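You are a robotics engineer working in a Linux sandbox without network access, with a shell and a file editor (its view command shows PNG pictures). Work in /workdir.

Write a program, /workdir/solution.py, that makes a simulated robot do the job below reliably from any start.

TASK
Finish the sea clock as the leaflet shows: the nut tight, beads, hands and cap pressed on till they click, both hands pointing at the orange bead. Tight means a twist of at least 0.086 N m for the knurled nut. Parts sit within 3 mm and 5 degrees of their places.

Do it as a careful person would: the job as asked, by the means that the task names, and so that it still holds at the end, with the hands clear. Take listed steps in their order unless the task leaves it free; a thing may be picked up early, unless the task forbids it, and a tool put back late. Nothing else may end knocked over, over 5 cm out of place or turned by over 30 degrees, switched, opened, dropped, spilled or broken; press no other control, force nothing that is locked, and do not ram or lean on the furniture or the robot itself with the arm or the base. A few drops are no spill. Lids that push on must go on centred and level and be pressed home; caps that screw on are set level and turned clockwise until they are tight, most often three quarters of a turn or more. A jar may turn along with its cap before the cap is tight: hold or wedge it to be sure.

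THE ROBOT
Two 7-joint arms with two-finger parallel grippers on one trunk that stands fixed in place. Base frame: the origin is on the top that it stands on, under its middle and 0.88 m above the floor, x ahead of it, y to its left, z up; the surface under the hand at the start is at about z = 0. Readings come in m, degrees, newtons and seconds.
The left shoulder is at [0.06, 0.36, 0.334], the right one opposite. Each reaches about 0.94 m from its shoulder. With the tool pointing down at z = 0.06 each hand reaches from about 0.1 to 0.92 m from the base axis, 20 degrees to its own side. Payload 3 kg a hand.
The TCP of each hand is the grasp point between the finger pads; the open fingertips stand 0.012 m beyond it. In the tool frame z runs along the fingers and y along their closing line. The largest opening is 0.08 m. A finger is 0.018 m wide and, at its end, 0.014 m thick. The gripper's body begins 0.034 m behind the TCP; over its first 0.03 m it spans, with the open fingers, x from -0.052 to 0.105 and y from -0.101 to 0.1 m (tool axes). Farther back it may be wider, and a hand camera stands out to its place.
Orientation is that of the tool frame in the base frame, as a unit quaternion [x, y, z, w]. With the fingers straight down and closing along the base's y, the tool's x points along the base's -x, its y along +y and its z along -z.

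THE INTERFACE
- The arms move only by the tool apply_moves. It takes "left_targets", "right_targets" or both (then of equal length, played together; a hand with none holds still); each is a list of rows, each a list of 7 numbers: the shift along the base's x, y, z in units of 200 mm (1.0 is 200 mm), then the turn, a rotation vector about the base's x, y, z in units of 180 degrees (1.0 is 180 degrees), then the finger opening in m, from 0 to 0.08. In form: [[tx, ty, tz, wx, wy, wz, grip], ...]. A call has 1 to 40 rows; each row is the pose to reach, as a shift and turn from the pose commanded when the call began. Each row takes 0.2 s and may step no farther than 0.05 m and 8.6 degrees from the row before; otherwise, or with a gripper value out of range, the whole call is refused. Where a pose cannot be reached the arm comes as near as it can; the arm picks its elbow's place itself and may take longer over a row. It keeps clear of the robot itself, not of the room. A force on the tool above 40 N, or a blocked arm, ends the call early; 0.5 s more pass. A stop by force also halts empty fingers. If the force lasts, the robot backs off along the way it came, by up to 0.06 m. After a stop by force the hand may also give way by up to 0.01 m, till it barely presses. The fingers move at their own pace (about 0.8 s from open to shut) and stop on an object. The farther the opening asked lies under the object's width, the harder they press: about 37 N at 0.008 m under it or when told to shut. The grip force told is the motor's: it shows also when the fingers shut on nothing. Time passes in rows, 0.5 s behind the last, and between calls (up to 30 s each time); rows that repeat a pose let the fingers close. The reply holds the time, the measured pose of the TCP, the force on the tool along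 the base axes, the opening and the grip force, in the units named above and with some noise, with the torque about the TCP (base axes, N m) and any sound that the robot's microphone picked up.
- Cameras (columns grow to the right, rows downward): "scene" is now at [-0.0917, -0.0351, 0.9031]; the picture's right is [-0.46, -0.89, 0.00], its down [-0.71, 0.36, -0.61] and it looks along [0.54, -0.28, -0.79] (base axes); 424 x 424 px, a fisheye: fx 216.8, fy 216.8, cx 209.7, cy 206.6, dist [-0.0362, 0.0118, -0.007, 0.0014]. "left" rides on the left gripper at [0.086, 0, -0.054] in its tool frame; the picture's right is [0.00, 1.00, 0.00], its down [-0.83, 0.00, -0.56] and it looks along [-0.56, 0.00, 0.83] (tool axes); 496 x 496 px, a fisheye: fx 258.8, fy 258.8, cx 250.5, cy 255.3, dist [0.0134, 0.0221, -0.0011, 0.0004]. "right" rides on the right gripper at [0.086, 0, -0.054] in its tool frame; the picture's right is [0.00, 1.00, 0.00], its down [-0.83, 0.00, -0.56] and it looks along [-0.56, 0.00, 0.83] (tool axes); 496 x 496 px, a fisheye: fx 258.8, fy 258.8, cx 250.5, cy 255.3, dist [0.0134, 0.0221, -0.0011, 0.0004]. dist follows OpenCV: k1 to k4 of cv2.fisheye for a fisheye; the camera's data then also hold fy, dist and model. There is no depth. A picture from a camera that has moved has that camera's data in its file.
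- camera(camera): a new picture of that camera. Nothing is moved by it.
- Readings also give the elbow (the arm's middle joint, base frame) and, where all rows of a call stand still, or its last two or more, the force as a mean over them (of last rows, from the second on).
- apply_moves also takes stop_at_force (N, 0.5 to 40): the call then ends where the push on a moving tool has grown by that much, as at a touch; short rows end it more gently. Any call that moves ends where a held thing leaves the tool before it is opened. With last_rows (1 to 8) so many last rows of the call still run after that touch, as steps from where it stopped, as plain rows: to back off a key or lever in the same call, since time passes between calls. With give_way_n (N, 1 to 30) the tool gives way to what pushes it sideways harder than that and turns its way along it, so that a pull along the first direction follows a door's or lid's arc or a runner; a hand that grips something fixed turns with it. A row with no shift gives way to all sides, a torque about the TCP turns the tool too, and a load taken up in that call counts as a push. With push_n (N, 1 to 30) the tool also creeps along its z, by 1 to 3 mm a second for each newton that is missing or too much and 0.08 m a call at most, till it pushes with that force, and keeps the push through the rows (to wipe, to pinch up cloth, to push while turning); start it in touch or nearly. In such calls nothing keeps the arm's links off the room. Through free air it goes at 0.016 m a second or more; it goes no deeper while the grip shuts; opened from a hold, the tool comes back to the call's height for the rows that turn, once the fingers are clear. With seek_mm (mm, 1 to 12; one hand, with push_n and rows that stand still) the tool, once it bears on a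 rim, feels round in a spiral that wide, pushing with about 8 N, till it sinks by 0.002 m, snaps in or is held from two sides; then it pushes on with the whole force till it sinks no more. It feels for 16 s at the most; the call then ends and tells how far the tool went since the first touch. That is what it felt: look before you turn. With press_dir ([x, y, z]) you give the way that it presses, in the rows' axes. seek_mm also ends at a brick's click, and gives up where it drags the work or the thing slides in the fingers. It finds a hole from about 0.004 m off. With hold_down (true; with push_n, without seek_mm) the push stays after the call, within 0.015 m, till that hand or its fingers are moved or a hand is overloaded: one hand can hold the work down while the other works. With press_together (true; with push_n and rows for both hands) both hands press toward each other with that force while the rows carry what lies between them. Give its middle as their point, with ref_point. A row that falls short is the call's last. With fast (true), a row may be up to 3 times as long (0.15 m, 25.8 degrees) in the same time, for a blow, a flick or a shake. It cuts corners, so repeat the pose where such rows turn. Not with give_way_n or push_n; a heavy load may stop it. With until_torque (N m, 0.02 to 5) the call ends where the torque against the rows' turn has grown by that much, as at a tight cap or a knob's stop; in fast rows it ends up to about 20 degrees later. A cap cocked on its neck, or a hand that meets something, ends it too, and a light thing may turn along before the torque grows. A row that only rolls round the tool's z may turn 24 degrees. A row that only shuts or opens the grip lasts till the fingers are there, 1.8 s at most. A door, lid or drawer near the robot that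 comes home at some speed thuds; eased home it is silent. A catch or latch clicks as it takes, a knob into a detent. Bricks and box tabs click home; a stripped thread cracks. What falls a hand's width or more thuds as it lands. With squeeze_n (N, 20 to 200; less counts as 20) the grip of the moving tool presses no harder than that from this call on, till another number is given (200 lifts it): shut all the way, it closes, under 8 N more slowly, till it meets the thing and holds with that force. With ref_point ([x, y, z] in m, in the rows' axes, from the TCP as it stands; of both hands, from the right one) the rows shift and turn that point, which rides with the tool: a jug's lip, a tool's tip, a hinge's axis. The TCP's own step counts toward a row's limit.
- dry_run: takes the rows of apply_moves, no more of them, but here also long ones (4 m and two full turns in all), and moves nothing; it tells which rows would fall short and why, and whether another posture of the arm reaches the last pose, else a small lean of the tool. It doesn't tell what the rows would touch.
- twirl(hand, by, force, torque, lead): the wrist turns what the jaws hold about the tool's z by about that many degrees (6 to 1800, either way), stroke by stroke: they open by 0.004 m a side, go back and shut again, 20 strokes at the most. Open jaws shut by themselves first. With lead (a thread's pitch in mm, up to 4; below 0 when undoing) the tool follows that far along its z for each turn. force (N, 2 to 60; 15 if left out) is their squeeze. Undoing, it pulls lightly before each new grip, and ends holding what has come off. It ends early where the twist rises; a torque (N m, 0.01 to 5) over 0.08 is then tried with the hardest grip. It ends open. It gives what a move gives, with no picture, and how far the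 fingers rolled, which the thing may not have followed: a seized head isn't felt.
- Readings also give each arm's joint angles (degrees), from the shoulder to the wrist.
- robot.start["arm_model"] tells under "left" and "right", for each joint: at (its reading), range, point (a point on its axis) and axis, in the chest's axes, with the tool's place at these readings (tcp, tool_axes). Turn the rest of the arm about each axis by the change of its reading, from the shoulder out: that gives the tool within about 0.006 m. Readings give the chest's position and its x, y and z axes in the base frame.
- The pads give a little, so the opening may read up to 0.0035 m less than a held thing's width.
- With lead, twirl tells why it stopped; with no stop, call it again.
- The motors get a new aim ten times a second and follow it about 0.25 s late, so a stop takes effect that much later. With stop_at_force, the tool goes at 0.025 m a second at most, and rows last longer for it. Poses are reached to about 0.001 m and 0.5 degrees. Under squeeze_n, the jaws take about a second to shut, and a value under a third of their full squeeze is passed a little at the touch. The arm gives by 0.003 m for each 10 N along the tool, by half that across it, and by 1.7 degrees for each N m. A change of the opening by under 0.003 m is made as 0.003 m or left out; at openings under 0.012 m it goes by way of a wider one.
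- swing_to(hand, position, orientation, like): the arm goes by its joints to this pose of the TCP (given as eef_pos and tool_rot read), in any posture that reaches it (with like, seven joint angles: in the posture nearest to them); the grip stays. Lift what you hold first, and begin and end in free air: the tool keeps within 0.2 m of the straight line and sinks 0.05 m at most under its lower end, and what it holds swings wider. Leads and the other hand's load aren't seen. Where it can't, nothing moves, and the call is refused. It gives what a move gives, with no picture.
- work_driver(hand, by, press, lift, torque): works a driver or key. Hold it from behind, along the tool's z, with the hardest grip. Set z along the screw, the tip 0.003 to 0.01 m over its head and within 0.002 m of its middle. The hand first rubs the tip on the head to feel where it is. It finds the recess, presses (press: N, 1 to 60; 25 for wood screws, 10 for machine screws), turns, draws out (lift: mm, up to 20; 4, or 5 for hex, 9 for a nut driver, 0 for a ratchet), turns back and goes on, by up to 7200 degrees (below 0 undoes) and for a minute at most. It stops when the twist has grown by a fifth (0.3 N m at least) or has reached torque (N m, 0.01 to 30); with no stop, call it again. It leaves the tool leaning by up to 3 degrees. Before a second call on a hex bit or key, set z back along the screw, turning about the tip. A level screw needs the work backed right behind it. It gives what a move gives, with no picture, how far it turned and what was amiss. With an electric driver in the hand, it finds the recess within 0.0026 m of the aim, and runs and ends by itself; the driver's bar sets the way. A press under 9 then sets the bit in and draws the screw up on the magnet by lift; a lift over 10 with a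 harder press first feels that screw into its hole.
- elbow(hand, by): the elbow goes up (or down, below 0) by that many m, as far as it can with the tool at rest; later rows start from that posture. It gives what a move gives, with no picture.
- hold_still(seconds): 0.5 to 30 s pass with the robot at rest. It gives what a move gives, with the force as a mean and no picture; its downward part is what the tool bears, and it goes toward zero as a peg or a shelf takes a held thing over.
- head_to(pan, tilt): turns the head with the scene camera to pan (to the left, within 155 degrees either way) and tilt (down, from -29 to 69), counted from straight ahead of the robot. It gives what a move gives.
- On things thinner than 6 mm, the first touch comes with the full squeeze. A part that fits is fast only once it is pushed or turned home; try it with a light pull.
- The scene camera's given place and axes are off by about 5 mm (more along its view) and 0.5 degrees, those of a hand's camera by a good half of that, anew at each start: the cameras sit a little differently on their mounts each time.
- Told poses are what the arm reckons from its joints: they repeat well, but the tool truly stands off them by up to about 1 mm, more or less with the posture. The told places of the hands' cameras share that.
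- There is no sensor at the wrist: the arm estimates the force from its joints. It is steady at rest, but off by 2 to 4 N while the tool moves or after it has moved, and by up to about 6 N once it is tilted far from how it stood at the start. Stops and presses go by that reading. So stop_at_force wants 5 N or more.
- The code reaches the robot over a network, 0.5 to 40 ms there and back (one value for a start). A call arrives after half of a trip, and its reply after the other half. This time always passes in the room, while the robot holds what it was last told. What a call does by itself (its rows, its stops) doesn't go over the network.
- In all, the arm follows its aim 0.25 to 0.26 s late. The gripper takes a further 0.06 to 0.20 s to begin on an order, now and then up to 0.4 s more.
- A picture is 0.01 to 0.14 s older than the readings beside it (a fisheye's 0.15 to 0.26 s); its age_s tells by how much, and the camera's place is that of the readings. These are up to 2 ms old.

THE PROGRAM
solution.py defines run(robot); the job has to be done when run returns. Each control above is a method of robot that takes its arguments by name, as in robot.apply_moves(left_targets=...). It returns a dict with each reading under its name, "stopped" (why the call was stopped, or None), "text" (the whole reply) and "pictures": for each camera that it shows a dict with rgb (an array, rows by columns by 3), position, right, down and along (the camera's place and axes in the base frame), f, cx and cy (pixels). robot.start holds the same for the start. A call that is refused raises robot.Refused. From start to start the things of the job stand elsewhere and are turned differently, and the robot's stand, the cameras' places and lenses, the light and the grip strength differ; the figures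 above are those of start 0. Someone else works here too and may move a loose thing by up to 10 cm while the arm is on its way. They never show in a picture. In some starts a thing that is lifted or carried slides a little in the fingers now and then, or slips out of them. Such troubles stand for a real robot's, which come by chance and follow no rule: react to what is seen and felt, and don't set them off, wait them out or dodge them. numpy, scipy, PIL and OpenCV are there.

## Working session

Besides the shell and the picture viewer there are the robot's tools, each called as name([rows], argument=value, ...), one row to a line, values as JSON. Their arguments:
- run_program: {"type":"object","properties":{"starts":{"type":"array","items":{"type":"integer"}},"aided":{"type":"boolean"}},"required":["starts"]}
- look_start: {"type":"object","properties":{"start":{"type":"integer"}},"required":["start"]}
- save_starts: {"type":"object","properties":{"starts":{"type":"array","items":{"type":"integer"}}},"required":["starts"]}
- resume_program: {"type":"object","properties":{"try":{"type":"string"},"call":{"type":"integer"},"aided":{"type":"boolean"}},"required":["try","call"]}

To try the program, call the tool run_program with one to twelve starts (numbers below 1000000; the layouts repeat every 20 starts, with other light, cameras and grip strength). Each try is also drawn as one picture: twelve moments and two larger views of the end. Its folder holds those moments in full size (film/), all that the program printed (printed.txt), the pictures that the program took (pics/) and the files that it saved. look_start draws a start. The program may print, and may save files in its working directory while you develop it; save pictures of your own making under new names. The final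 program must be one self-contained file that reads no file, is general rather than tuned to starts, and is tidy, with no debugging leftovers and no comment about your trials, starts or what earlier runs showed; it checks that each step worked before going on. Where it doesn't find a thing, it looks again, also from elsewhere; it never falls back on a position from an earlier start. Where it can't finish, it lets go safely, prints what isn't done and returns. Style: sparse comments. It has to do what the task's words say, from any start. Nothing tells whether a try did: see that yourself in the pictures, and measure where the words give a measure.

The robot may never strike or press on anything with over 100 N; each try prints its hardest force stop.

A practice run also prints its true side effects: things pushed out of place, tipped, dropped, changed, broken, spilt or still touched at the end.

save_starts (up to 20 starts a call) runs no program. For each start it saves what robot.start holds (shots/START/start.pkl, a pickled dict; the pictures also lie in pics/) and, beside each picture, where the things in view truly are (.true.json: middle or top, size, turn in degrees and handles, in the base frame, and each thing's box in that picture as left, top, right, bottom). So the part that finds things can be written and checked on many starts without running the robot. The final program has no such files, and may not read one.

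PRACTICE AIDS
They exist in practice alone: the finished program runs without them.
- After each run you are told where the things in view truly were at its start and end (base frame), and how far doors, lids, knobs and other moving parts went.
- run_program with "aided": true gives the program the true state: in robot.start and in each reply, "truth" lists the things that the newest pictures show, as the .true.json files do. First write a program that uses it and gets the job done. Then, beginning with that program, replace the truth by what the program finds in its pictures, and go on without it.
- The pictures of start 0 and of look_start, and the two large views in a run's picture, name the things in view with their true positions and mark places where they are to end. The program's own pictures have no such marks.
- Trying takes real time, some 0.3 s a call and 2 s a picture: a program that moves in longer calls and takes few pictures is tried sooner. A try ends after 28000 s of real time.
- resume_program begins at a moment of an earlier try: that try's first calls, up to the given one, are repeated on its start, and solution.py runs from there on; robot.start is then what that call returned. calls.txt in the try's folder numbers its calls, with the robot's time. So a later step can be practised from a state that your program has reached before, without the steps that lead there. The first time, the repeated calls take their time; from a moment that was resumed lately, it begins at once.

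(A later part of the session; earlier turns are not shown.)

```bash
cd /workdir && cat src/g_scene.py src/m_arm.py
```

```text
class Seat(namedtuple('Seat', 'kind hour rise')):
    """Where a part belongs: on the pin at an hour or else on the spindle, that far over the face."""

    def foot(self, clock):
        return clock.centre if self.hour is None else clock.at(self.hour, PIN_RADIUS)

    def centre(self, clock):
        return self.foot(clock) + (self.rise + self.kind.height / 2) * UP

    @property
    def top(self):
        return SPINDLE_TOP if self.hour is None else PIN_TOP

    def __str__(self):
        return self.kind.name + ('' if self.hour is None else f" at {self.hour} o'clock")


SEATS = (Seat(WASHER, None, 0.0), Seat(NUT, None, 0.003), Seat(ORANGE, 12, 0.0), Seat(WHITE, 3, 0.0),
         Seat(WHITE, 6, 0.0), Seat(WHITE, 9, 0.0), Seat(SHORT, None, 0.012), Seat(LONG, None, 0.0222),
         Seat(CAP, None, 0.0325))
PEG_Z, PIN_TOP, SPINDLE_TOP = 0.017, 0.007, 0.038
FAINT, CLEAR = 0.3, 0.48


def peaks(image, floor):
    """The cells of the local maxima, the highest first."""
    cells = np.argwhere((image == ndimage.maximum_filter(image, 15)) & (image > floor))
    return sorted(map(tuple, cells), key=lambda cell: -image[cell])


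class Scene:
    """What is known of the board, the clock and the parts."""

    def __init__(self, board, clock):
        self.board, self.clock, self.to_do = board, clock, list(SEATS)
        self.parts, self.mirages, self.peg = [], [], None

    def ground(self, points):
        on_face = np.linalg.norm((points - self.clock.centre)[..., :2], axis=-1) < FACE_RADIUS
        return np.where(on_face, FACE_Z, BOARD_Z * (self.board.inset(points) > 0))

    def grounds(self, kind, p):
        """The heights on which a part near p may lie."""
        near = self.ground(p + np.array([0.005 * heading(a) for a in range(0, 360, 45)]))
        if kind is WASHER and (self.peg is None or flat_distance(p, self.peg) < 0.006):
            near = np.r_[near, PEG_Z]
        return np.unique(near)

    def fixtures(self):
        clock, face = self.clock, self.clock.centre[2]
        posts = [[*base[:2], radius, top] for base in BASES for radius, top in ((0.102, 0.175), (0.092, 0.42))]
        posts += [[0, 0, 0.05, 1], [0, 0, 0.075, 0.03]]
        posts += [[*clock.centre[:2], FACE_RADIUS + 0.002, face], [*clock.at(12, 0.089)[:2], 0.009, 0.022]]
        posts += [[*clock.centre[:2], 0.012, face + 0.012], [*clock.centre[:2], 0.008, face + 0.045]]
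        posts += [[*clock.at(hour, PIN_RADIUS)[:2], 0.008, face + 0.013] for hour in (3, 6, 9, 12)]
        for seat in SEATS:
            if seat.kind.blade and seat not in self.to_do:
                posts += Part(seat.kind, 1, seat.centre(clock), UP, heading(clock.noon)).posts()[1:]
        return posts

    def room(self, but=None):
        """All that is in a hand's way, but for the small things at one place."""
        posts = self.fixtures() + [post for part in self.parts if part.score > CLEAR for post in part.posts()]
        posts += [] if self.peg is None else [[*self.peg[:2], 0.006, PEG_Z + 0.006]]
        return Room(self.board, [p for p in posts if but is None or p[2] > 0.02 or flat_distance(p, but) > 0.004])

    def pass_over(self, part):
        """Puts a part last among its kind, or forgets it if it is doubtful."""
        if part.score > CLEAR:
            part.score = CLEAR + 0.001
        else:
            self.parts.remove(part)
            self.mirages.append(part.centre)

    def measure(self, colour, views, guess, reach, rough=False):
        """The loose part of that colour that best explains the views."""
        found = []
        for kind in dict.fromkeys(seat.kind for seat in self.to_do if seat.kind.colour == colour):
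            if kind.blade and rough:
                guess = fit_part(kind, views, guess, [self.ground(guess)], 0.6 * kind.blade, ANY_WAY[:1])[1]
            grounds = self.grounds(kind, guess)
            level = list(grounds) == [BOARD_Z]
            axes = ANY_WAY[:1] if kind.blade else ANY_WAY[:STEADY] if level or rough else ANY_WAY
            score, centre, axis = fit_part(kind, views, guess, grounds, reach, axes)
            blade = None
            if kind.blade:
                slopes = [0] if level or len(views) == 1 else range(-10, 51, 10)
                fit, blade = fit_blade(kind, views, centre - BLADE_DROP * UP, slopes)
                score, axis = (score + min(fit, 1)) / 2, unit(UP - blade * blade[2])
            found.append(Part(kind, score, centre, -axis if axis[2] < 0 and not kind.domed else axis, blade))
        return max(found, key=lambda part: part.score)

    def standing_out(self, views, points):
        """How far the views disagree about the cloth at each point, as they do where something stands on it."""
        near, layers, maps = np.ones((3, 3)), [], [np.full(points.shape[:2], np.inf)]
        for view in views:
            sight = (view.eye - points) / (view.eye - points)[..., 2:]
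            seen = view.shows(points) & (np.linalg.norm(sight, axis=-1) < 1.55)
            for z in (0.001, BOARD_Z, FACE_Z):
                seen &= self.ground(points + z * sight) < z
            seen = ndimage.binary_erosion(seen, iterations=3)
            light = blur(np.log(view.sample(points).mean(-1) + 8), 0.9)
            light -= blur(light * seen, 5) / (blur(seen, 5) + 1e-6)
            layers.append((light, cv2.erode(light, near), cv2.dilate(light, near), seen, view.eye))
        for (a, a_low, a_high, a_seen, a_eye), (b, b_low, b_high, b_seen, b_eye) in combinations(layers, 2):
            both = a_seen & b_seen
            if np.linalg.norm(a_eye - b_eye) > 0.05 and both.any():
                apart = np.clip(np.max([a - b_high, b_low - a, b - a_high, a_low - b], axis=0), 0, 0.1)
                cover = blur(both, 4)
                maps.append(np.where(cover > 0.6, 20 * blur(apart * both, 4) / (cover + 1e-6), np.inf))
        maps = np.sort(maps, axis=0)
        quartile = np.maximum(np.isfinite(maps).sum(0, keepdims=True) - 1, 0) // 4
        return np.nan_to_num(np.take_along_axis(maps, quartile, 0)[0], posinf=0)

    def scan(self, views):
        """Lists what may be loose parts, the likeliest first."""
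        self.board = fit_board(views, [self.board], 0.004) or self.board
        cloth = self.board.centre + grid([-0.05, 0, 0], 0.2, 0.4, 0.001) @ self.board.axes.T
        points = cloth + (self.ground(cloth) + 0.008)[..., None] * UP
        weights = np.array([view.shows(points) * unit(view.eye - points)[..., 2] ** 8 for view in views], np.float32)
        shares = weights / (weights.sum(0) + 1e-9)
        colours = dict.fromkeys(seat.kind.colour for seat in self.to_do)
        fixed = Room(self.board, self.fixtures())

        def spots(image, floor):
            return [cell for cell in peaks(image, floor) if fixed.distances(points[cell][None])[0] > 0.003]

        def against_board(view):
            return self.board.inset(view.eye + (points - view.eye) * (view.eye[2] - BOARD_Z) / (view.eye - points)[..., 2:]) > 0.001

        found = []
        for colour in colours:
            image = sum(share * view.sample(points, view.alike(colour)) * (colour != 'pale' or against_board(view))
                        for view, share in zip(views, shares))
            for i, j in spots(blur(image, 4) - blur(image, 12), 0.15)[:8]:
                nearest = [views[k] for k in np.argsort(-weights[:, i, j])[:3] if weights[k, i, j] > 0]
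                if nearest:
                    found.append(self.measure(colour, nearest, points[i, j], 0.004, rough=True))
        found = [part for part in found if part.score > FAINT]
        if 'pale' in colours:
            odd = self.standing_out(views, cloth)
            odd = odd - ndimage.grey_opening(odd, 25) / 2
            cells = [cell for cell in spots(odd, 0.25) if all(flat_distance(points[cell], p) > 0.006 for p in self.mirages)]
            found += [Part(WHITE, FAINT * odd[cell] / 2, points[cell]) for cell in cells[:8]]
        self.parts = []
        for part in sorted(found, key=lambda part: -part.score - 0.2 * (part.blade is not None)):
            rivals = [other for other in self.parts if other.score > CLEAR or other.kind.colour == part.kind.colour]
            if all(flat_distance(part.centre, post) > post[2] + 0.005 for other in rivals for post in other.posts()):
                self.parts.append(part)


TRAVEL_Z = 0.115
EYE = np.array([0.086, 0.0, -0.054])


class Arm:
    """One arm with its gripper and camera."""

    def __init__(self, robot, hand):
        self.robot, self.hand, self.chain = robot, hand, Chain(robot.start, hand)
        self.mount, self.calibrated, self.holding, self.heard = np.zeros(7), False, False, ''
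        self.read(robot.start)
        self.aim, self.aim_R, self.grip = self.pos, self.R, min(self.width, 0.08)
        self.trail, self.rest = [], Pose(at_height(self.chain.shoulder + [0.24, 0, 0], 0.62))

    @property
    def pose(self):
        return Pose(self.aim, bearing(self.aim_R[:, 1]) - 90, np.degrees(np.arcsin(self.aim_R[2, 0])))

    def read(self, reply):
        self.pos, self.q, self.force, self.torque = (
            np.array(reply[f'{self.hand}_{key}']) for key in ('eef_pos', 'joint angles', 'force', 'ft_torque'))
        self.R = Rotation.from_quat(reply[f'{self.hand}_tool_rot']).as_matrix()
        self.width = reply[f'{self.hand}_grip_width']
        self.heard += ''.join(line for line in reply['text'].splitlines() if line.startswith('heard'))

    def arrive(self, reply, p, R):
        self.read(reply)
        self.aim, self.aim_R = (self.pos, self.R) if reply['stopped'] else (p, R)
        if self.holding and (self.width < 0.008 or 'left the tool' in (reply['stopped'] or '')):
            self.holding = False
            raise Setback('it slipped out of the fingers')
        return reply['stopped']

    def swing(self, p, R, q):
        """Goes by the joints to a pose near the angles q; where that is declined, by rows along the same path."""
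        try:
            reply = self.robot.swing_to(hand=self.hand, position=p.tolist(), like=q.tolist(),
                                        orientation=Rotation.from_matrix(R).as_quat().tolist())
        except self.robot.Refused:
            path = [self.chain.forward(x)[:2] for x in np.linspace(self.q, q, 33)[1:-1]] + [(p, R)]
            rows = [[*(a - self.aim) / 0.2, *rotvec(A @ self.aim_R.T) / 180, self.grip] for a, A in path]
            if not self.can_follow(rows):
                return False
            reply = self.robot.apply_moves(**{f'{self.hand}_targets': rows})
        return not self.arrive(reply, p, R)

    def rows(self, p, roll=0.0, step=0.02, rate=20.0):
        n = int(max(1, np.ceil(np.linalg.norm(p - self.aim) / step), np.ceil(abs(roll) / rate)))
        whole = np.r_[(p - self.aim) / 0.2, 0, 0, roll / 180]
        return [(whole * k / n).tolist() + [self.grip] for k in range(1, n + 1)]

    def move(self, p, roll=0.0, step=0.02, rate=20.0, hold=0, **options):
        """Goes straight to p, rolling about the upright; tells why it stopped, if it did."""
        rows = self.rows(p, roll, step, rate)
        reply = self.robot.apply_moves(**{f'{self.hand}_targets': rows + rows[-1:] * hold}, **options)
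        stopped = self.arrive(reply, p, turn(UP, roll) @ self.aim_R)
        if 'push_n' in options:
            self.aim = self.pos
        return stopped

    def seek(self):
        self.move(self.aim, hold=2, push_n=8, seek_mm=3, press_dir=[0, 0, -1])

    def press(self, force, lowest):
        """Presses down step by step until it clicks or the force or the lowest height is reached, then eases off."""
        for _ in range(16):
            if 'snap' in self.heard or self.force[2] > force or self.pos[2] < lowest:
                break
            self.move(self.aim - 0.001 * UP)
        self.lift(self.pos[2] + 0.0005 + max(self.force[2], 0) / 15000)

    def twirl(self, by, torque):
        self.holding = False
        reply = self.robot.twirl(hand=self.hand, by=by, torque=torque, force=15, lead=1.0)
        self.read(reply)
        self.aim, self.aim_R, self.grip = self.pos, self.R, self.width
        return reply

    def lift(self, z, **options):
        return self.move(at_height(self.aim, z), **options)

    def can_follow(self, rows):
        return 'every row is in reach' in self.robot.dry_run(**{f'{self.hand}_targets': rows})['text']

    def open(self, width):
        changed, self.grip, self.holding = width != self.grip, width, False
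        if changed:
            self.move(self.aim)

    def shut(self, squeeze):
        self.grip = 0.0
        self.move(self.aim, squeeze_n=squeeze)
        self.holding = self.width > 0.008
        return self.holding

    def look(self):
        time.sleep(0.3)
        picture = self.robot.camera(camera=self.hand)['pictures'][self.hand]
        hidden = self.pos + fingers(self.width) @ self.R.T
        return View(picture, self.mount, [hidden] if self.holding else np.split(hidden, 2))

    def wrist_gap(self, q, room):
        _, _, points, axes = self.chain.forward(q)
        return room.distances(points[5] + np.outer([-0.06, 0, 0.06], axes[5])).min() - 0.055

    def gap(self, q, room):
        return min(*room.gaps(*self.chain.forward(q)[:2], self.width), self.wrist_gap(q, room))

    def route(self, pose, room):
        """Joint angles that lead to the pose clear of the room, by two stops at most, or None."""
        stops = [self.q, self.chain.inverse(*pose)]
        if stops[1] is None:
            return None

        @cache
        def clear(i, j):
            a, b = stops[i], stops[j]
            least, n = min(0.012, self.gap(a, room) - 0.002, self.gap(b, room) - 0.002), 2 + int(np.abs(b - a).max() / 6)
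            return all(self.gap(q, room) > floor for q, floor in zip(np.linspace(a, b, n), np.linspace(least, max(least, 0), n)))

        def length(path):
            return sum(np.linalg.norm((stops[i] - stops[j]) * [2, 2, 2, 2, 1, 1, 0.5]) + 20 for i, j in pairwise((0, *path, 1)))

        if clear(0, 1):
            return stops[1:]
        places = [room.board.at(0.02, y, z) for y in (-0.2, 0, 0.2) for z in (0.16, 0.33)]
        ways = [Pose(p, yaw) for p in places for yaw in (self.pose.yaw, pose.yaw, 0)]
        ways += [way._replace(p=way.p + 0.05 * UP) for way in (pose, self.pose)]
        stops += [q for q in self.trail + [self.chain.inverse(*way) for way in ways] if q is not None and self.gap(q, room) > 0.012]
        for path in sorted((path for n in (1, 2) for path in permutations(range(2, len(stops)), n)), key=length):
            if clear(path[-1], 1) and clear(0, path[0]) and clear(path[0], path[-1]):
                return [stops[k] for k in (*path, 1)]
        return None

    def travel(self, pose, room):
        """Rises clear of the work and swings to the pose; tells whether it got there."""
        if self.aim[2] < TRAVEL_Z - 0.001:
            self.lift(TRAVEL_Z, step=0.012)
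        stops = self.route(pose, room)
        for goal in stops or []:
            self.trail = self.trail[-2:] + [self.q]
            legs = max(np.linalg.norm(self.chain.forward(goal)[0] - self.pos) / 0.3, np.abs(goal - self.q).max() / 130)
            for q in np.linspace(self.q, goal, 2 + int(legs))[1:]:
                last = np.allclose(q, stops[-1])
                if not self.swing(*((pose.p, attitude(*pose[1:])) if last else self.chain.forward(q)[:2]), q):
                    return False
        return bool(stops)

    def can_be(self, pose, room, opening, finger_gap, body_gap):
        """Whether the hand fits at the pose and can come down to it from the height of travel."""
        if any(np.array(room.gaps(pose.p, attitude(*pose[1:]), opening)) < [finger_gap, body_gap]):
            return False
        postures = (self.chain.inverse(at_height(pose.p, z), *pose[1:]) for z in {pose.p[2], max(pose.p[2], TRAVEL_Z)})
        return all(q is not None and self.wrist_gap(q, room) > body_gap for q in postures)

    def look_from(self, poses, room):
        """A picture from the first of the poses that can be reached, or None."""
        for pose in poses:
            if self.can_be(pose, room, self.width, 0.014, 0.014) and self.travel(pose, room):
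                return self.look()
        return None

    def lookouts(self, p, board, aside):
        """Poses that show p, those with the camera straight above p + aside first."""
        now, choices = self.pose.yaw, []
        inward = at_height(board.at(0, np.clip(board.local(p)[1], -0.18, 0.18)) - p - aside, 0)
        inward /= np.linalg.norm(inward) + 0.01
        for pull, yaw, pitch in product((0.0, 0.02, 0.04, 0.07, 0.1), range(0, 360, 15), (0, 20)):
            R = attitude(yaw, pitch)
            tcp = at_height(p + aside + pull * inward - R @ EYE, TRAVEL_Z)
            x, y, z = (p - tcp) @ R - EYE
            if -0.85 < x / z < 0.15 and abs(y / z) < 0.8:
                choices.append((pull + abs(wrap(yaw - now)) / 2e4 + pitch / 4e3, Pose(tcp, yaw, pitch)))
        return [pose for _, pose in sorted(choices, key=lambda choice: choice[0])]

    def look_at(self, p, room, aside=(0.0, 0.0, 0.0)):
        return self.look_from(self.lookouts(p, room.board, aside), room)
```

```bash
cd /workdir && cat src/n_plan.py src/p_eyes.py
```

```text
PITCHES = (0, 15, -15, 30, -23, 45, -29)
YAWS, ROLLS = range(-180, 180, 15), range(-180, 180, 5)
# A hand's hub is eight-sided: it keeps its direction in the fingers only when it is taken by its flats.
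FLATS = (-157.5, -22.5, 22.5, 157.5)
FINGER_GAP, BODY_GAP = 0.0008, 0.004
Plan = namedtuple('Plan', 'arm grasp end')


def tip_depth(pitch):
    """How far the lowest corner of a finger lies under the TCP."""
    return 0.012 * np.cos(np.radians(pitch)) + 0.009 * abs(np.sin(np.radians(pitch)))


class Grasp:
    """A way to take a part from above; shift moves the fingers along their width."""

    def __init__(self, part, yaw, pitch, shift=0.0, floor=0.0):
        toe = min(0.0035 if part.upright and not pitch else 0.002, part.kind.height - 0.0045)
        z = max(part.ground + toe, floor + 0.0012) + tip_depth(pitch)
        sure = part.upright and part.score > CLEAR
        self.part, self.opening = part, round(float(np.hypot(2 * part.kind.radius, 0 if sure else part.kind.height)) + 0.008, 3)
        self.pose = Pose(at_height(part.centre, z) + shift * heading(yaw), yaw, pitch)

    def turned(self, yaw, pitch):
        return attitude(yaw, pitch) @ attitude(*self.pose[1:]).T

    def bringing(self, centre, yaw, pitch):
        """The hand's pose with the part's middle at centre."""
        return Pose(centre + self.turned(yaw, pitch) @ (self.pose.p - self.part.centre), yaw, pitch)

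    def carried(self, arm):
        """Where the part's middle is in that arm's hand."""
        return arm.aim + arm.aim_R @ attitude(*self.pose[1:]).T @ (self.part.centre - self.pose.p)

    def lean(self, pitch):
        """By how many degrees the part is off upright with the hand at that pitch."""
        up = (self.turned(0, pitch) @ self.part.axis)[2]
        return np.degrees(np.arccos(np.clip(up if self.part.kind.domed or self.part.kind.blade else abs(up), -1, 1)))


class Planner:
    """Chooses arms and poses; those that have failed are shunned."""

    def __init__(self, watch):
        self.watch, self.scene, self.shunned = watch, watch.scene, []

    def fits(self, arm, pose, room, opening):
        return (not any(arm is other and flat_distance(pose.p, bad.p) < 0.01 and abs(wrap(pose.yaw - bad.yaw)) < 20
                        and pose.pitch == bad.pitch for other, bad in self.shunned)
                and arm.can_be(pose, room, opening, FINGER_GAP, BODY_GAP))

    def grasps(self, part, pitches):
        """(cost, grasp) for each way to take the part that leaves room for the hand, the best first."""
        room, found = self.scene.room(but=part.centre), []
        floor = min(self.scene.grounds(part.kind, part.centre))
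        lying = abs(part.axis[2]) < 0.98
        base = bearing(part.blade if part.blade is not None else part.axis if lying else heading(0))
        for roll, pitch, shift in product(ROLLS if part.blade is None else FLATS, pitches, (0.0, 0.003, -0.003, 0.006, -0.006)):
            grasp = Grasp(part, base + roll, pitch, shift, floor)
            finger_gap, body_gap = room.gaps(grasp.pose.p, attitude(base + roll, pitch), grasp.opening)
            if finger_gap > FINGER_GAP and body_gap > BODY_GAP:
                skew = abs(wrap(roll, 180)) * lying
                cost = min(skew, 105 - skew) / 12 + abs(pitch) / 60 + (abs(shift) / 0.004) ** 2
                found.append((cost - min(finger_gap, 0.003) / 0.002 - min(body_gap, 0.02) / 0.008, grasp))
        now = self.watch.arm.pose.yaw
        return sorted(found, key=lambda f: f[0] + abs(wrap(f[1].pose.yaw - now)) / 1000)

    def stances(self, seat):
        """The most upright pitch at which a seat can be worked, and the yaws open to each arm, the best first."""
        clock = self.scene.clock
        part, room = Part(seat.kind, 1, seat.centre(clock)), self.scene.room(but=seat.centre(clock))

        def cost(pose):
            R = attitude(*pose[1:])
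            return flat_distance(pose.p + R @ EYE, clock.centre) - 8 * min(room.gaps(pose.p, R, 0.03)[1], 0.025)

        for pitch in PITCHES:
            grasps = [Grasp(part, yaw, pitch, floor=clock.centre[2]) for yaw in YAWS]
            grasps.sort(key=lambda grasp: cost(grasp.pose) + abs(grasp.pose.yaw) / 2e4)
            yaws = {arm: [g.pose.yaw for g in grasps if self.fits(arm, g.pose, room, g.opening)]
                    for arm in self.watch.by_turns()}
            if any(yaws.values()):
                return pitch, {arm: ways for arm, ways in yaws.items() if ways}
        raise Failed('no arm can get at its place')

    def to_seat(self, part, seat):
        """A plan that takes the part straight to its seat, or None."""
        pitch, yaws = self.stances(seat)
        centre, room = seat.centre(self.scene.clock), self.scene.room(but=part.centre)
        grasps = self.grasps(part, [pitch]) if part.upright and part.score > CLEAR else []
        pointed = part.blade is not None
        if pointed:
            grasps = [(cost, grasp) for cost, grasp in grasps if heading(grasp.pose.yaw) @ part.blade < 0]
        for best in (1, 99):
            for arm in yaws:
                for cost, grasp in grasps:
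                    if cost < grasps[0][0] + best and self.fits(arm, grasp.pose, room, grasp.opening):
                        for yaw in [grasp.pose.yaw + self.scene.clock.noon - bearing(part.blade)] if pointed else yaws[arm]:
                            end = grasp.bringing(centre, yaw, pitch)
                            if self.fits(arm, end._replace(p=end.p + 0.003 * UP), self.scene.room(but=centre), grasp.opening):
                                return Plan(arm, grasp, end)
        return None

    def free_spots(self, part, seat):
        """Places on the board from which the seat's arm could take the part, the roomiest first."""
        pitch, takers = self.stances(seat)
        board, posts = self.scene.board, self.scene.room(but=part.centre).posts
        spots = [board.at(x, y) for x in np.arange(-0.06, 0.061, 0.02) for y in np.arange(-0.25, 0.251, 0.02)]
        space = [(np.linalg.norm(posts[:, :2] - spot[:2], axis=1) - posts[:, 2]).min() for spot in spots]
        order = np.argsort([abs(board.local(spot)[0]) / 8 + flat_distance(spot, seat.centre(self.scene.clock)) / 15
                            - min(gap, 0.06) for spot, gap in zip(spots, space)])
        return [spots[k] for k in order if space[k] > 0.025 and any(
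            arm.chain.inverse(at_height(spots[k], TRAVEL_Z) + 0.015 * side * unit(spots[k] - arm.chain.shoulder), 0, pitch) is not None
            for arm in takers for side in [np.sign(flat_distance(spots[k], arm.chain.shoulder) - 0.5)])][:25]

    def lay_down(self, arm, grasp, pitch, spots):
        """A pose in which the arm can set the part down at one of the spots, or None."""
        part, room = grasp.part, self.scene.room(but=grasp.part.centre)
        for spot, yaw in product(spots, (90, -90, 0, 45, -45, 135, -135, 180)):
            Q = grasp.turned(yaw, pitch)
            laid = Part(part.kind, 1, spot + (part.kind.depth(Q @ part.axis) + 0.0005) * UP, Q @ part.axis,
                        None if part.blade is None else Q @ part.blade)
            end = grasp.bringing(laid.centre, yaw, pitch)
            end = end._replace(p=at_height(end.p, max(end.p[2], BOARD_Z + tip_depth(pitch) + 0.001)))
            blade = at_height(laid.centre, BOARD_Z + 0.004) + (laid.along_blade() - laid.centre) * [1, 1, 0]
            if (room.distances(blade) > 0.003).all() and room.gaps(end.p, attitude(yaw, pitch), 0.03)[1] > BODY_GAP:
                if self.fits(arm, end, room, grasp.opening):
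                    return end
        return None

    def to_board(self, part, seat):
        """A plan that sets the part down on the board, as nearly upright as can be, or None."""
        spots, room = self.free_spots(part, seat), self.scene.room(but=part.centre)
        options = [(cost + grasp.lean(pitch) / 20 + abs(pitch) / 60, grasp, pitch)
                   for cost, grasp in self.grasps(part, PITCHES) for pitch in PITCHES]
        able = {}
        for _, grasp, pitch in sorted(options, key=lambda option: option[0]):
            for arm in self.watch.by_turns():
                if (arm, grasp) not in able:
                    able[arm, grasp] = self.fits(arm, grasp.pose, room, grasp.opening)
                if able[arm, grasp] and able.get((arm, pitch), True):
                    end = self.lay_down(arm, grasp, pitch, spots)
                    if end:
                        return Plan(arm, grasp, end)
                    able[arm, pitch] = False
        return None


class Watch:
    """Chooses the working arm and keeps the scene up to date with its camera."""

    def __init__(self, robot):
        self.arms = [Arm(robot, 'right'), Arm(robot, 'left')]
        self.arm, self.scene = self.arms[0], None

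    def begin(self):
        """Finds the clock and the board."""
        for arm in self.arms:
            arm.move(arm.aim + [-0.03, 0, 0.06])
            arm.move(np.array([0.3, arm.aim[1], arm.aim[2] + 0.04]), step=0.03)
        idle = self.arms[1]
        idle.swing(idle.rest.p, attitude(0), idle.chain.inverse(*idle.rest))
        clock, view = self.overlook()
        guesses = [Board(p, 0) for p in grid(clock.centre + [0.012, 0, 0], 0.11, 0.12, 0.012).reshape(-1, 3)]
        board = fit_board([view], guesses, 0.014)
        if board is None:
            raise Failed('the board was not found')
        self.scene = Scene(board, clock)
        self.calibrate()
        view.correct(self.arm.mount)
        self.scene.board = fit_board([view], [board], 0.008) or board
        return self.scene

    def overlook(self):
        """Looks for the clock from high up."""
        arm = self.arm
        for y in (0.0, 0.08, -0.08, 0.15, -0.15):
            for _ in range(2):
                p = np.array([0.3, y, 0.3])
                q = arm.chain.inverse(p, 0, 25)
                if q is None or not arm.swing(p, attitude(0, 25), q):
                    break
                view = arm.look()
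                clock = spot_clock(view)
                if clock is None:
                    break
                y, before = np.clip(clock.centre[1], -0.15, 0.15), y
                if abs(y - before) < 0.1:
                    return clock, view
        raise Failed('the clock was not found')

    def calibrate(self):
        """Finds how the camera sits on the hand, from the clock's dots as they show from all round."""
        arm, scene = self.arm, self.scene
        arm.open(0.08)
        for _ in range(3):
            centre, out = scene.clock.centre, bearing(scene.clock.centre - arm.chain.shoulder)
            views = []
            for roll, pitch, side in ((-60, 0, 0), (-15, 30, 0), (-5, 0, 1), (5, 0, -1), (60, 30, 0), (100, 0, 0), (180, 0, 0)):
                yaw = out + arm.chain.sense * roll
                p = at_height(centre, TRAVEL_Z + pitch / 2000) + pitch / 1500 * heading(yaw) + 0.06 * side * heading(yaw + 90)
                poses = [Pose(p + k * heading(out), yaw, pitch) for k in np.arange(0, 0.13, 0.02)]
                views += filter(None, [arm.look_from(poses, scene.room())])
            fit = fit_mount(views, centre, arm.mount)
            if fit:
                scene.clock, arm.mount, arm.calibrated = *fit, True
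                return
            self.search_clock()
        raise Failed('the clock does not show clearly')

    def use(self, arm):
        if arm is not self.arm:
            if not self.arm.travel(self.arm.rest, self.scene.room()):
                raise Failed(f'the {self.arm.hand} arm cannot make way')
            self.arm = arm
        if not arm.calibrated:
            self.calibrate()

    def by_turns(self):
        return sorted(self.arms, key=lambda arm: arm is not self.arm)

    def survey(self, attempt=0):
        """Pictures the board from a zigzag of places, later also the cloth at its ends, and lists the parts."""
        self.find_clock()
        board, room, views = self.scene.board, self.scene.room(), []
        spots = [(0.0 if (k + attempt) % 2 else 0.05, y) for k, y in enumerate(np.linspace(-0.26, 0.26, 11))]
        for arm in self.by_turns():
            for x, y in spots[::1 if self.arm.aim[1] < board.centre[1] else -1]:
                poses = [Pose(board.at(x + dx, y, 0.135), 0, pitch + more)
                         for pitch in [0 if x else 20] for more, dx in ((0, 0), (10, 0.01), (10, 0.03))]
                if any(arm.can_be(pose, room, 0.08, 0.014, 0.014) for pose in poses):
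                    self.use(arm)
                    arm.open(0.08)
                    views.append(arm.look_from(poses, room))
                    spots.remove((x, y))
        for y, x in product((-0.33, 0.33), (-0.15, -0.08, -0.01, 0.06)) if attempt else ():
            views.append(self.glance(board.at(x, y)))
        self.scene.scan([view for view in views if view])
        log('SCAN', *['\n      %s' % part for part in self.scene.parts[:14]])

    def glance(self, p, aside=(0.0, 0.0, 0.0)):
        """A close picture of p, if possible by an arm that can also work there, or None."""
        def handy(arm):
            out = bearing(p - arm.chain.shoulder)
            return all(arm.chain.inverse(at_height(p, z), out) is not None for z in (p[2], TRAVEL_Z))

        for arm in sorted(self.by_turns(), key=handy, reverse=True):
            if any(arm.can_be(pose, self.scene.room(), 0.08, 0.014, 0.014) for pose in arm.lookouts(p, self.scene.board, aside)):
                self.use(arm)
                arm.open(0.08)
                view = arm.look_at(p, self.scene.room(), aside)
                if view:
                    return view
        return None

    def inspect(self, guess):
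        """What lies at a guessed part's place, seen from close by, or None."""
        scene, colour, p = self.scene, guess.kind.colour, guess.centre
        views = [self.glance(p)]
        if views[0] is None:
            return None
        part = scene.measure(colour, views, p, 0.009, rough=guess.blade is not None)
        if not (part.upright and part.score > 0.6 and part.ground > 0.005 and scene.board.inset(part.centre) > 0.007):
            p, inward = part.centre if part.score > CLEAR else p, bearing(scene.board.centre - p)
            views += filter(None, [self.arm.look_at(p, scene.room(), 0.075 * heading(inward + a)) for a in (-110, 0, 110)])
            part = scene.measure(colour, views, p, 0.007)
        log('INSPECT', guess.kind.name, np.round(guess.centre * 1000), '%.2f' % guess.score, '->', part)
        if part.score > CLEAR:
            return part
        if colour == 'pale' and scene.board.inset(part.centre) < 0:
            odd = scene.standing_out(views, grid(at_height(part.centre, 0), 0.03, 0.03, 0.001))
            log('  odd', odd[26:35, 26:35].max(), np.median(odd[odd > 0]))
            if odd[26:35, 26:35].max() > 0.3 + np.median(odd):
                return Part(WHITE, FAINT, at_height(part.centre, WHITE.height / 2))
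        return None

    def find(self, kind):
        """A loose part of that kind, or a pale thing on the cloth that may be one."""
        scene = self.scene
        for attempt in range(4):
            if attempt or not scene.parts:
                self.survey(attempt)
            guesses = [part for part in scene.parts if part.kind.colour == kind.colour]
            for guess in sorted(guesses, key=lambda part: (part.score < CLEAR, part.kind is not kind, -part.score)):
                part = self.inspect(guess)
                scene.parts.remove(guess)
                if part:
                    scene.parts.append(part)
                    if part.kind is kind or part.score < CLEAR:
                        return part
                elif guess.score > 0.6 and not attempt:
                    break
                elif attempt < 2:
                    scene.mirages.append(guess.centre)
        scene.mirages = []
        raise Setback('it was not found')

    def track(self, view, reach=0.005, twist=5):
        """Fits the clock afresh to a view; tells whether it showed well enough for that."""
        clock = self.scene.clock
        for reach, twist in ((reach, twist), (0.002, 1.5)):
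            dots = find_dots(view, clock, reach, twist)
            if len(dots) < 4:
                log('TRACK few dots', len(dots))
                return False
            clock, _, misses = fit_clock([(view, dots)], clock)
        log('TRACK', np.round(clock.centre * 1000, 2), round(clock.noon, 2), np.round(misses, 1))
        if (misses < 0.8).sum() < 4:
            return False
        self.scene.clock = clock
        return True

    def search_clock(self):
        high = [Pose(np.array([0.3, np.clip(self.scene.clock.centre[1], -y, y), 0.3]), 0, 25) for y in (0.15, 0)]
        view = self.arm.look_from(high, self.scene.room())
        self.scene.clock = view and spot_clock(view) or self.scene.clock

    def find_clock(self):
        """Looks at the clock from above, and from high up if it is no longer in its place."""
        for aside in (0 * UP, 0.04 * heading(0), 0.04 * heading(120), 0.04 * heading(240)):
            view = self.arm.look_at(self.scene.clock.centre, self.scene.room(), aside)
            if view and self.track(view, 0.012, 12):
                return
            self.search_clock()
        raise Failed('the clock was lost from sight')
```

```bash
cd /workdir && cat src/r_job.py dev/spy.py dev/main.py build.sh dev/show.sh dev/ed.py dev/lib.py
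```

```text
LOOSE = {WASHER: 0.003, NUT: 0.006}
TWIST = 0.14


class Job:
    """Puts the parts on one by one; every action is followed by a look at what it did."""

    def __init__(self, robot):
        self.watch, self.refusal = Watch(robot), robot.Refused
        self.scene = self.planner = self.held = None

    @property
    def arm(self):
        return self.watch.arm

    def go_over(self, pose):
        """Travels to above the pose and makes sure that the way down is in reach."""
        arm = self.arm
        above = pose._replace(p=at_height(pose.p, TRAVEL_Z))
        if not (arm.travel(above, self.scene.room()) and arm.can_follow(arm.rows(pose.p))):
            self.planner.shunned.append((arm, pose))
            raise Setback('the arm does not get there')

    def pick(self, plan):
        self.watch.use(plan.arm)
        arm, grasp, scene = plan.arm, plan.grasp, self.scene
        part, p = grasp.part, grasp.pose.p
        log('PICK', arm.hand, part, np.round(p * 1000, 1), grasp.pose[1:], 'END', np.round(plan.end.p * 1000, 1), plan.end[1:])
        arm.open(grasp.opening)
        self.go_over(grasp.pose)
        arm.lift(p[2] + 0.036)
        view = arm.look()
        score, centre, _ = fit_part(part.kind, [view], part.centre, [part.ground], 0.004, part.axis[None])
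        trust = np.array([0.5 * ramp(unit(view.eye - centre)[2], 0.5, 0.7), 1, 0]) * (score > CLEAR)
        log('NEAR', '%.2f' % score, np.round((centre - part.centre) @ turn(UP, grasp.pose.yaw) * 1000, 1), np.round(trust, 1))
        if part.score > CLEAR and score < 0.25:
            scene.parts = []
            raise Setback('it is no longer there')
        axes = turn(UP, grasp.pose.yaw)
        p = p + axes @ (trust * ((centre - part.centre) @ axes))
        arm.move(p + 0.017 * UP)
        flat_washer = part.kind is WASHER and abs(part.ground - PEG_Z) > 0.002
        if arm.move(p - 0.003 * flat_washer * UP, step=0.003, stop_at_force=7) and arm.pos[2] > p[2] + 0.003:
            self.planner.shunned.append((arm, grasp.pose))
            scene.parts = []
            raise Setback('something is under the fingers')
        if not arm.shut(20 if part.kind is WASHER else 60):
            scene.pass_over(part)
            raise Setback('the fingers shut on nothing')
        self.held = grasp
        scene.parts.remove(part)
        if part.kind is WASHER and not flat_washer:
            scene.peg = part.centre
        arm.lift(TRAVEL_Z, step=0.01)

    def let_go(self):
        self.arm.open(self.held.opening)
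        self.held = None
        self.arm.lift(TRAVEL_Z, step=0.01)

    def put_down(self, end):
        arm, grasp = self.arm, self.held
        self.go_over(end)
        arm.move(end.p + 0.016 * UP)
        arm.move(end.p, step=0.002, stop_at_force=6)
        centre = end.p + grasp.turned(*end[1:]) @ (grasp.part.centre - grasp.pose.p)
        self.let_go()
        blade = None if grasp.part.blade is None else grasp.turned(*end[1:]) @ grasp.part.blade
        self.scene.parts.append(Part(grasp.part.kind, 2.0, centre, UP, blade))

    def fetch(self, seat):
        """Takes the seat's part, by way of the board where it has to be stood up or passed to the other arm."""
        for _ in range(7):
            part = self.watch.find(seat.kind)
            plan = self.planner.to_seat(part, seat)
            if plan:
                self.pick(plan)
                return plan.end
            plan = self.planner.to_board(part, seat)
            if plan is None:
                self.scene.pass_over(part)
                raise Setback('no arm can take it where it lies')
            self.pick(plan)
            self.put_down(plan.end)
        raise Setback('it does not come to stand upright')

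    def place(self, seat):
        end, scene = self.fetch(seat), self.scene
        self.go_over(end)
        self.brought = True
        if not self.watch.track(self.arm.look()):
            self.watch.find_clock()
            self.go_over(self.held.bringing(seat.centre(scene.clock), *end[1:]))
        if seat.kind.blade:
            self.point_blade(seat, 60)
        home = self.arm.aim + seat.centre(scene.clock) - self.held.carried(self.arm)
        self.arm.move(at_height(home, TRAVEL_Z))
        self.arm.move(home + (seat.top - seat.rise + 0.003) * UP, step=0.012)
        self.lower(seat, home)

    def point_blade(self, seat, reach):
        """Rolls the held hand about its hub until the blade points at twelve o'clock."""
        arm = self.arm
        for _ in range(3):
            view, hub = arm.look(), self.held.carried(arm)
            self.watch.track(view)
            noon = self.scene.clock.noon
            score, blade = fit_blade(seat.kind, [view], hub - BLADE_DROP * UP, [0], noon + np.arange(-reach, reach, 3))
            off = wrap(bearing(blade) - noon)
            log('POINT %.2f %.1f' % (score, off))
            if score < 0.4:
                raise Setback('its blade does not show')
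            if abs(off) > 0.5:
                arm.move(hub + turn(UP, -off) @ (arm.aim - hub), roll=-off, rate=5)
            if abs(off) < 3:
                return
        raise Setback('it does not follow the fingers')

    def lower(self, seat, home):
        """Feels the held part down its pin, presses it as hard as the grip safely can if it is a push fit, and lets go."""
        arm, loose = self.arm, home[2] + LOOSE.get(seat.kind, 0.0018)
        arm.move(at_height(home, loose), step=0.002, stop_at_force=6)
        if seat.kind.blade and 'snap' not in arm.heard:
            self.point_blade(seat, 15)
        for _ in range(2):
            if arm.pos[2] > loose + 0.0015:
                arm.seek()
        if seat.kind not in LOOSE and arm.pos[2] < loose + 0.0015:
            arm.press(13, home[2] - 0.0018)
        self.let_go()

    def stand_over(self, seat, rise, opening):
        """Goes above a part on its seat, with the clock fitted afresh; gives the grasp that would take it."""
        pitch, yaws = self.planner.stances(seat)
        arm = next(iter(yaws))
        self.watch.use(arm)
        arm.open(opening)
        for _ in range(2):
            part = Part(seat.kind, 1, seat.centre(self.scene.clock) + rise * UP)
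            grasp = Grasp(part, yaws[arm][0], pitch, floor=self.scene.clock.centre[2])
            if flat_distance(arm.aim, part.centre) > 0.002 or np.abs(arm.aim_R - attitude(*grasp.pose[1:])).max() > 0.02:
                self.go_over(grasp.pose)
                if not self.watch.track(arm.look()):
                    self.watch.find_clock()
        arm.move(at_height(grasp.pose.p, TRAVEL_Z))
        return grasp

    def take_again(self, seat, rise):
        grasp = self.stand_over(seat, rise, 2 * seat.kind.radius + 0.01)
        self.arm.move(grasp.pose.p + 0.016 * UP)
        self.arm.move(grasp.pose.p, step=0.003, stop_at_force=7)
        self.held = grasp
        if not self.arm.shut(60):
            raise Setback('the fingers shut on nothing')
        return grasp.pose.p - rise * UP

    def press(self, seat, rise):
        """Presses on the part with the fingertips, which straddle the spindle where that stands out."""
        grasp = self.stand_over(seat, rise, 0.008 if seat.kind.blade else 0.0)
        top = grasp.part.centre + (seat.kind.height / 2 + tip_depth(grasp.pose.pitch)) * UP
        self.arm.move(top + 0.008 * UP, step=0.012)
        self.arm.move(top - 0.002 * UP, step=0.002, stop_at_force=6)
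        self.arm.press(29, top[2] - rise - 0.005)
        self.arm.lift(TRAVEL_Z, step=0.008)

    def screw(self, seat, rise):
        """Runs the nut down its thread and tightens it; tells whether it took the twist."""
        self.take_again(seat, rise)
        for _ in range(5):
            if self.arm.twirl(900, torque=0.06)['stopped']:
                break
        tight = 'torque' in (self.arm.twirl(24, torque=TWIST)['stopped'] or '')
        self.let_go()
        return tight

    def look_at_seat(self, seat):
        """How far the part stands over its seat, or None if it is not on its pin, and how far a hand points off."""
        arm, scene, score = self.arm, self.scene, 0
        for attempt in range(3):
            centre = seat.centre(scene.clock)
            if attempt or flat_distance(arm.aim, centre) > 0.01:
                view = self.watch.glance(centre, 0.085 * heading(scene.clock.noon + 90 + 120 * attempt))
            else:
                view = arm.look()
            if view and self.watch.track(view):
                rises = np.arange(seat.rise - 0.004, seat.top + 0.001, 0.0003)
                score, rise = fit_on_pin(seat.kind, view, seat.foot(scene.clock), rises)
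                rise -= seat.rise
                log('SEAT', seat, '%.2f' % score, np.round(rise * 1000, 1))
                if score > 0.4:
                    if not seat.kind.blade:
                        return rise, 0.0
                    fit, blade = fit_blade(seat.kind, [view], seat.centre(scene.clock) + (rise - BLADE_DROP) * UP)
                    log('BLADE %.2f %.1f' % (fit, wrap(bearing(blade) - scene.clock.noon)))
                    return rise, wrap(bearing(blade) - scene.clock.noon)
            elif attempt:
                self.watch.find_clock()
        return None, 0.0

    def mount(self, seat):
        fast = upset = self.brought = False
        for _ in range(14):
            try:
                if upset:
                    upset = self.recover(seat)
                rise, off = self.look_at_seat(seat) if self.brought else (None, 0.0)
                if rise is None:
                    fast, self.brought = seat.kind is WASHER, False
                    self.place(seat)
                elif rise > {WASHER: 0.0025, NUT: 0.009}.get(seat.kind, 0.006):
                    self.lower(seat, self.take_again(seat, rise))
                elif seat.kind is NUT and (not fast or rise > 0.003):
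                    fast = self.screw(seat, rise)
                elif not fast:
                    self.press(seat, rise)
                    fast = rise < 0.0015
                elif abs(off) > 4.5:
                    raise Failed(f'it points {off:.0f} degrees off')
                else:
                    return
            except (Setback, self.refusal) as setback:
                print(f'{seat}: {setback}')
                log('SETBACK', seat, setback)
                upset = True
            fast = fast or seat.kind is not NUT and any('snap' in arm.heard for arm in self.watch.arms)
            for arm in self.watch.arms:
                arm.heard = ''
        raise Failed('it would not go on')

    def recover(self, seat):
        """Sets down what the hand holds and lifts the hand clear."""
        arm = self.arm
        if arm.holding:
            end = self.planner.lay_down(arm, self.held, self.held.pose.pitch, self.planner.free_spots(self.held.part, seat))
            if end:
                self.put_down(end)
        elif self.held:
            self.scene.parts = []
        self.held = None
        arm.open(max(arm.grip, 0.03))
        arm.lift(max(arm.aim[2], TRAVEL_Z), step=0.012)

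    def run(self):
        self.scene = self.watch.begin()
        self.planner = Planner(self.watch)
        while self.scene.to_do:
            log('=========', self.scene.to_do[0])
            self.mount(self.scene.to_do[0])
            self.scene.to_do.pop(0)

    def withdraw(self):
        if self.scene:
            if self.scene.to_do:
                self.recover(self.scene.to_do[0])
            self.arm.travel(self.arm.rest, self.scene.room())


def run(robot):
    job = Job(robot)
    for step in (job.run, job.withdraw):
        try:
            step()
        except (Failed, Setback, robot.Refused) as trouble:
            print('Stopped:', trouble)
    to_do = job.scene.to_do if job.scene else SEATS
    print('Not done: ' + ', '.join(map(str, to_do)) if to_do else 'The clock is finished.')


import pickle
LOG, TAG, T0 = [], [''], time.time()
LOGFILE = open('log.txt', 'w')
def log(*a): print(*a, file=LOGFILE); LOGFILE.flush()
class Spy:
    """Logs every call; development only."""
    def __init__(s, robot):
        s.robot, s.start, s.Refused, s.n, s.state = robot, robot.start, robot.Refused, 0, robot.start
        s.truth = robot.start.get('truth')
    def __getattr__(s, name):
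        def call(**kw):
            hand = kw.get('hand') or kw.get('camera') or ('left' if 'left_targets' in kw else 'right')
            try: r = getattr(s.robot, name)(**kw)
            except s.Refused as e:
                s.n += 1; log('   #%d' % s.n, name, hand[0], 'REFUSED', e, np.round(kw.get('position', []), 3)); raise
            s.n += 1
            if r.get('truth'): s.truth = r['truth']
            if name == 'camera':
                v = dict(r['pictures'][hand]); v.update(hand=hand, tag=TAG[0], truth=r.get('truth'), n=s.n); v['rgb'] = np.asarray(v['rgb'], np.uint8)
                v['state'] = {k: x for k, x in s.state.items() if k not in ('pictures', 'truth', 'arm_model')}
                LOG.append(v); log('   #%d' % s.n, 'camera', hand[0], len(LOG) - 1, TAG[0])
            elif name == 'dry_run':
                if 'every row' not in r['text']: log('   #%d' % s.n, 'dry', r['text'][:200].replace('\n', ' | '))
            else:
                s.state = r
                keep = [l[:110] for l in r['text'].split('\n') if not l.startswith(('left_', 'right_', 'chest', 'head', 'left j', 'right j', 't:', 'stops so far'))]
                R = Rotation.from_quat(r[hand + '_tool_rot']).as_matrix()
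                opts = {k: v for k, v in kw.items() if k not in ('hand', 'position', 'orientation', 'like', 'left_targets', 'right_targets')}
                log('   #%d' % s.n, name[:5], hand[0], 't%.0f/%.0f' % (r['t'], time.time() - T0), np.round(np.array(r[hand + '_eef_pos']) * 1000, 1).tolist(), 'yaw %.1f pitch %.1f' % (bearing(R[:, 1]) - 90, np.degrees(np.arcsin(R[2, 0]))),
                      'F', r[hand + '_force'], 'Tz', r[hand + '_ft_torque'][2], 'w %.1f' % (1000 * r[hand + '_grip_width']), opts or '', keep or '')
            return r
        return call
def things(r, name=None):
    t = r['things'] if isinstance(r, dict) else r
    return [x for x in t if name is None or x['name'] == name]
def dump(): pickle.dump(LOG, open('views.pkl', 'wb'))
def finish(job):
    W = job.watch; META = {a.hand: a.mount for a in W.arms}
    if W.scene: META.update(board=(W.scene.board.centre, W.scene.board.yaw), clock_right=(W.scene.clock.centre, W.scene.clock.noon))
    LOG.append(dict(tag='meta', **META)); dump()
Part.__str__ = lambda p: '%s %.2f %s T%d%s%s' % (p.kind.name, p.score, np.round(p.centre * 1000, 1).tolist(), np.degrees(np.arccos(np.clip(p.axis[2], -1, 1))), '' if p.upright else ' az %d' % bearing(p.axis), '' if p.blade is None else ' pt %.1f' % bearing(p.blade))
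_run, _Job, JOBS = run, Job, []
def Job(robot):
    JOBS.append(_Job(robot)); return JOBS[0]
def run(robot):
    try:
        _run(Spy(robot))
    finally:
        finish(JOBS[0]); log('END', time.process_time(), time.time() - T0)
#!/bin/bash
cd /workdir; cat src/[a-y]_*.py dev/spy.py dev/${1:-main}.py > solution.py; python -c "import solution"
#!/bin/bash
# usage: show.sh RUN [FROM_REGEX [N [all]]]
f=$(ls -d runs/$1*/ | head -1)log.txt
if [ -n "$4" ]; then X='^zzz'; else X=' swing \| camera '; fi
awk "/${2:-.}/{f=1} f" $f | grep -v '^left_\|^right_\|^chest\|^head\|^t: \|^fingers rolled\|^strokes\|^stopped: ' | grep -v "$X" | sed "s/np.float64//g; s/'stop_at_force'/saf/; s/'squeeze_n'/sq/; s/, 'press_dir': \[0, 0, -1\]//; s/   #/#/; s/ apply / /; s/ pitch / p/; s/ yaw / y/; s/, /,/g" | cut -c1-210 | head -${3:-100}
def sub(p, old, new):
    s=open(p).read()
    assert s.count(old)>=1, (p, old)
    open(p,'w').write(s.replace(old,new))
def between(p, a, b, new):
    s=open(p).read(); i=s.index(a); j=s.index(b,i) if b else len(s)
    open(p,'w').write(s[:i]+new+s[j:])
import glob, pickle, sys, os, time
for f in sorted(glob.glob('/workdir/src/[a-y]_*.py')): exec(compile(open(f).read(), f, 'exec'))
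def log(*a): pass
np.set_printoptions(suppress=True, precision=4, linewidth=200)
def save(n, im): cv2.imwrite(n, cv2.cvtColor(np.clip(im,0,255).astype(np.uint8), cv2.COLOR_RGB2BGR) if im.ndim == 3 else np.clip(im,0,255).astype(np.uint8))
def tile(ims, cols):
    h=max(i.shape[0] for i in ims); w=max(i.shape[1] for i in ims)
    rows=(len(ims)+cols-1)//cols
    M=np.zeros((rows*h,cols*w,3),np.uint8)
    for k,i in enumerate(ims):
        if i.ndim==2: i=np.dstack([i]*3)
        M[(k//cols)*h:(k//cols)*h+i.shape[0],(k%cols)*w:(k%cols)*w+i.shape[1]]=np.clip(i,0,255)
    return M
def label(im, t, col=(255,255,0)):
    im=np.ascontiguousarray(np.clip(im,0,255).astype(np.uint8))
    if im.ndim==2: im=np.dstack([im]*3)
    cv2.putText(im,str(t),(2,12),cv2.FONT_HERSHEY_SIMPLEX,0.4,col,1); return im
def load(run): return pickle.load(open(glob.glob(f'/workdir/runs/{run}*/views.pkl')[0],'rb'))
def truth(v):
    t=v['truth']; return t['things'] if isinstance(t,dict) else t
def views(run):
    L=load(run); meta=L[-1]; out=[]
    for p in L[:-1]:
        st=p['state']; h=p['hand']; hid=np.array(st[h+'_eef_pos'])+fingers(st[h+'_grip_width'])@Rotation.from_quat(st[h+'_tool_rot']).as_matrix().T
        v=View(p,np.r_[meta.get(p['hand'],np.zeros(6)),0][:7],np.split(hid,2)); v.tag=p['tag']; v.pic=p; v.hand=p['hand']; out.append(v)
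    return out,meta
def start_truth(s):
    import json
    seen={}
    for cam in ('scene','left','right'):
        for t in json.load(open(f'/workdir/shots/{s%20}/pics/000_{cam}.true.json'))['things']:
            if any(k in t['name'] for k in ('washer','nut',' hand','cap','bead')) and 'centre' in t: seen[(t['name'],tuple(t['centre']))]=t
    return list(seen.values())
def crop(v,p,n=70,zoom=3.5):
    c=v.project(np.array(p,float))
    if not (0<c[0]<496 and 0<c[1]<496): return None
    return cv2.resize(cv2.getRectSubPix(v.rgb,(n,n),tuple(map(float,c)))[::-1,::-1],None,fx=zoom,fy=zoom,interpolation=cv2.INTER_CUBIC)
def draw_fit(v, shape, centre, axis, half=0.017, zoom=2, alike=False):
    p=Patch(v,shape,centre,half); m,o,_=p.outline(centre,axis); z=o/Patch.STEP+len(p.rgb)//2*(1+1j)
    im=np.ascontiguousarray(np.clip(cv2.resize(np.dstack([p.alike*255]*3) if alike else p.rgb*1.25,None,fx=zoom,fy=zoom),0,255).astype(np.uint8))
    for q in z: cv2.circle(im,(int((q.real+.5)*zoom),int((q.imag+.5)*zoom)),1,(0,255,0),-1)
    return im
def tilt_of(axis): return round(float(np.degrees(np.arccos(np.clip(axis[2],-1,1)))))
KIND={'white hour bead':WHITE,'orange hour bead':ORANGE,'spindle cap':CAP,'washer':WASHER,'short hand':SHORT,'long hand':LONG,'knurled nut':NUT}
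def hub(t):
    c=np.array(t['centre'])
    return c - heading(t['yaw'] + 90) * (t['size'][1] / 2 - 0.008) if 'hand' in t['name'] else c
Part.__str__ = lambda p: '%s %.2f %s T%d%s%s' % (p.kind.name, p.score, np.round(p.centre * 1000, 1).tolist(), np.degrees(np.arccos(np.clip(p.axis[2], -1, 1))), '' if p.upright else ' az %d' % bearing(p.axis), '' if p.blade is None else ' pt %.1f' % bearing(p.blade))
def pics(run):
    """Views from the pics folder and the log; each has .n (call number), .k (index), .hand."""
    import json, re
    d=glob.glob(f'/workdir/runs/{run}')[0]; L=open(d+'/log.txt').read().split('\n'); mounts={}; w={'l':.08,'r':.08}; cams=[]; last='r'
    for l in L:
        m=re.match(r'\s+#(\d+) camera (\w) (\d+)',l)
        if m: cams.append((int(m[1]),m[2],w[m[2]])); last=m[2]
        m=re.match(r'\s+#\d+ \w+ (\w) .* w ([\d.]+)',l)
        if m: w[m[1]]=float(m[2])/1000
        if l.startswith('CALIB'):
            x=[float(t) for t in re.findall(r'-?\d+\.?\d*',l)]; mounts[last]=np.r_[np.array(x[4:7])/1000,np.radians(x[7:10]),x[10]/1000]
    F=sorted(f for f in glob.glob(d+'/pics/*.png') if not os.path.basename(f).startswith('000_'))
    class Lazy(list):
        def __getitem__(s,k):
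            if isinstance(k,slice): return [s[i] for i in range(*k.indices(len(s)))]
            n,h,width=cams[k]; f=F[k]; p=json.load(open(f[:-3]+'json')); p['rgb']=cv2.imread(f)[...,::-1]
            C=np.column_stack([p['right'],p['down'],p['along']]); R=C@np.array([[0,1,0],[-.8273,0,-.5617],[-.5617,0,.8273]]); tcp=np.array(p['position'])-R@EYE
            v=View(p,mounts.get(h,np.zeros(7)),np.split(tcp+fingers(width)@R.T,2)); v.n,v.k,v.hand,v.tcp=n,k,h,tcp; return v
    return Lazy(cams)
```

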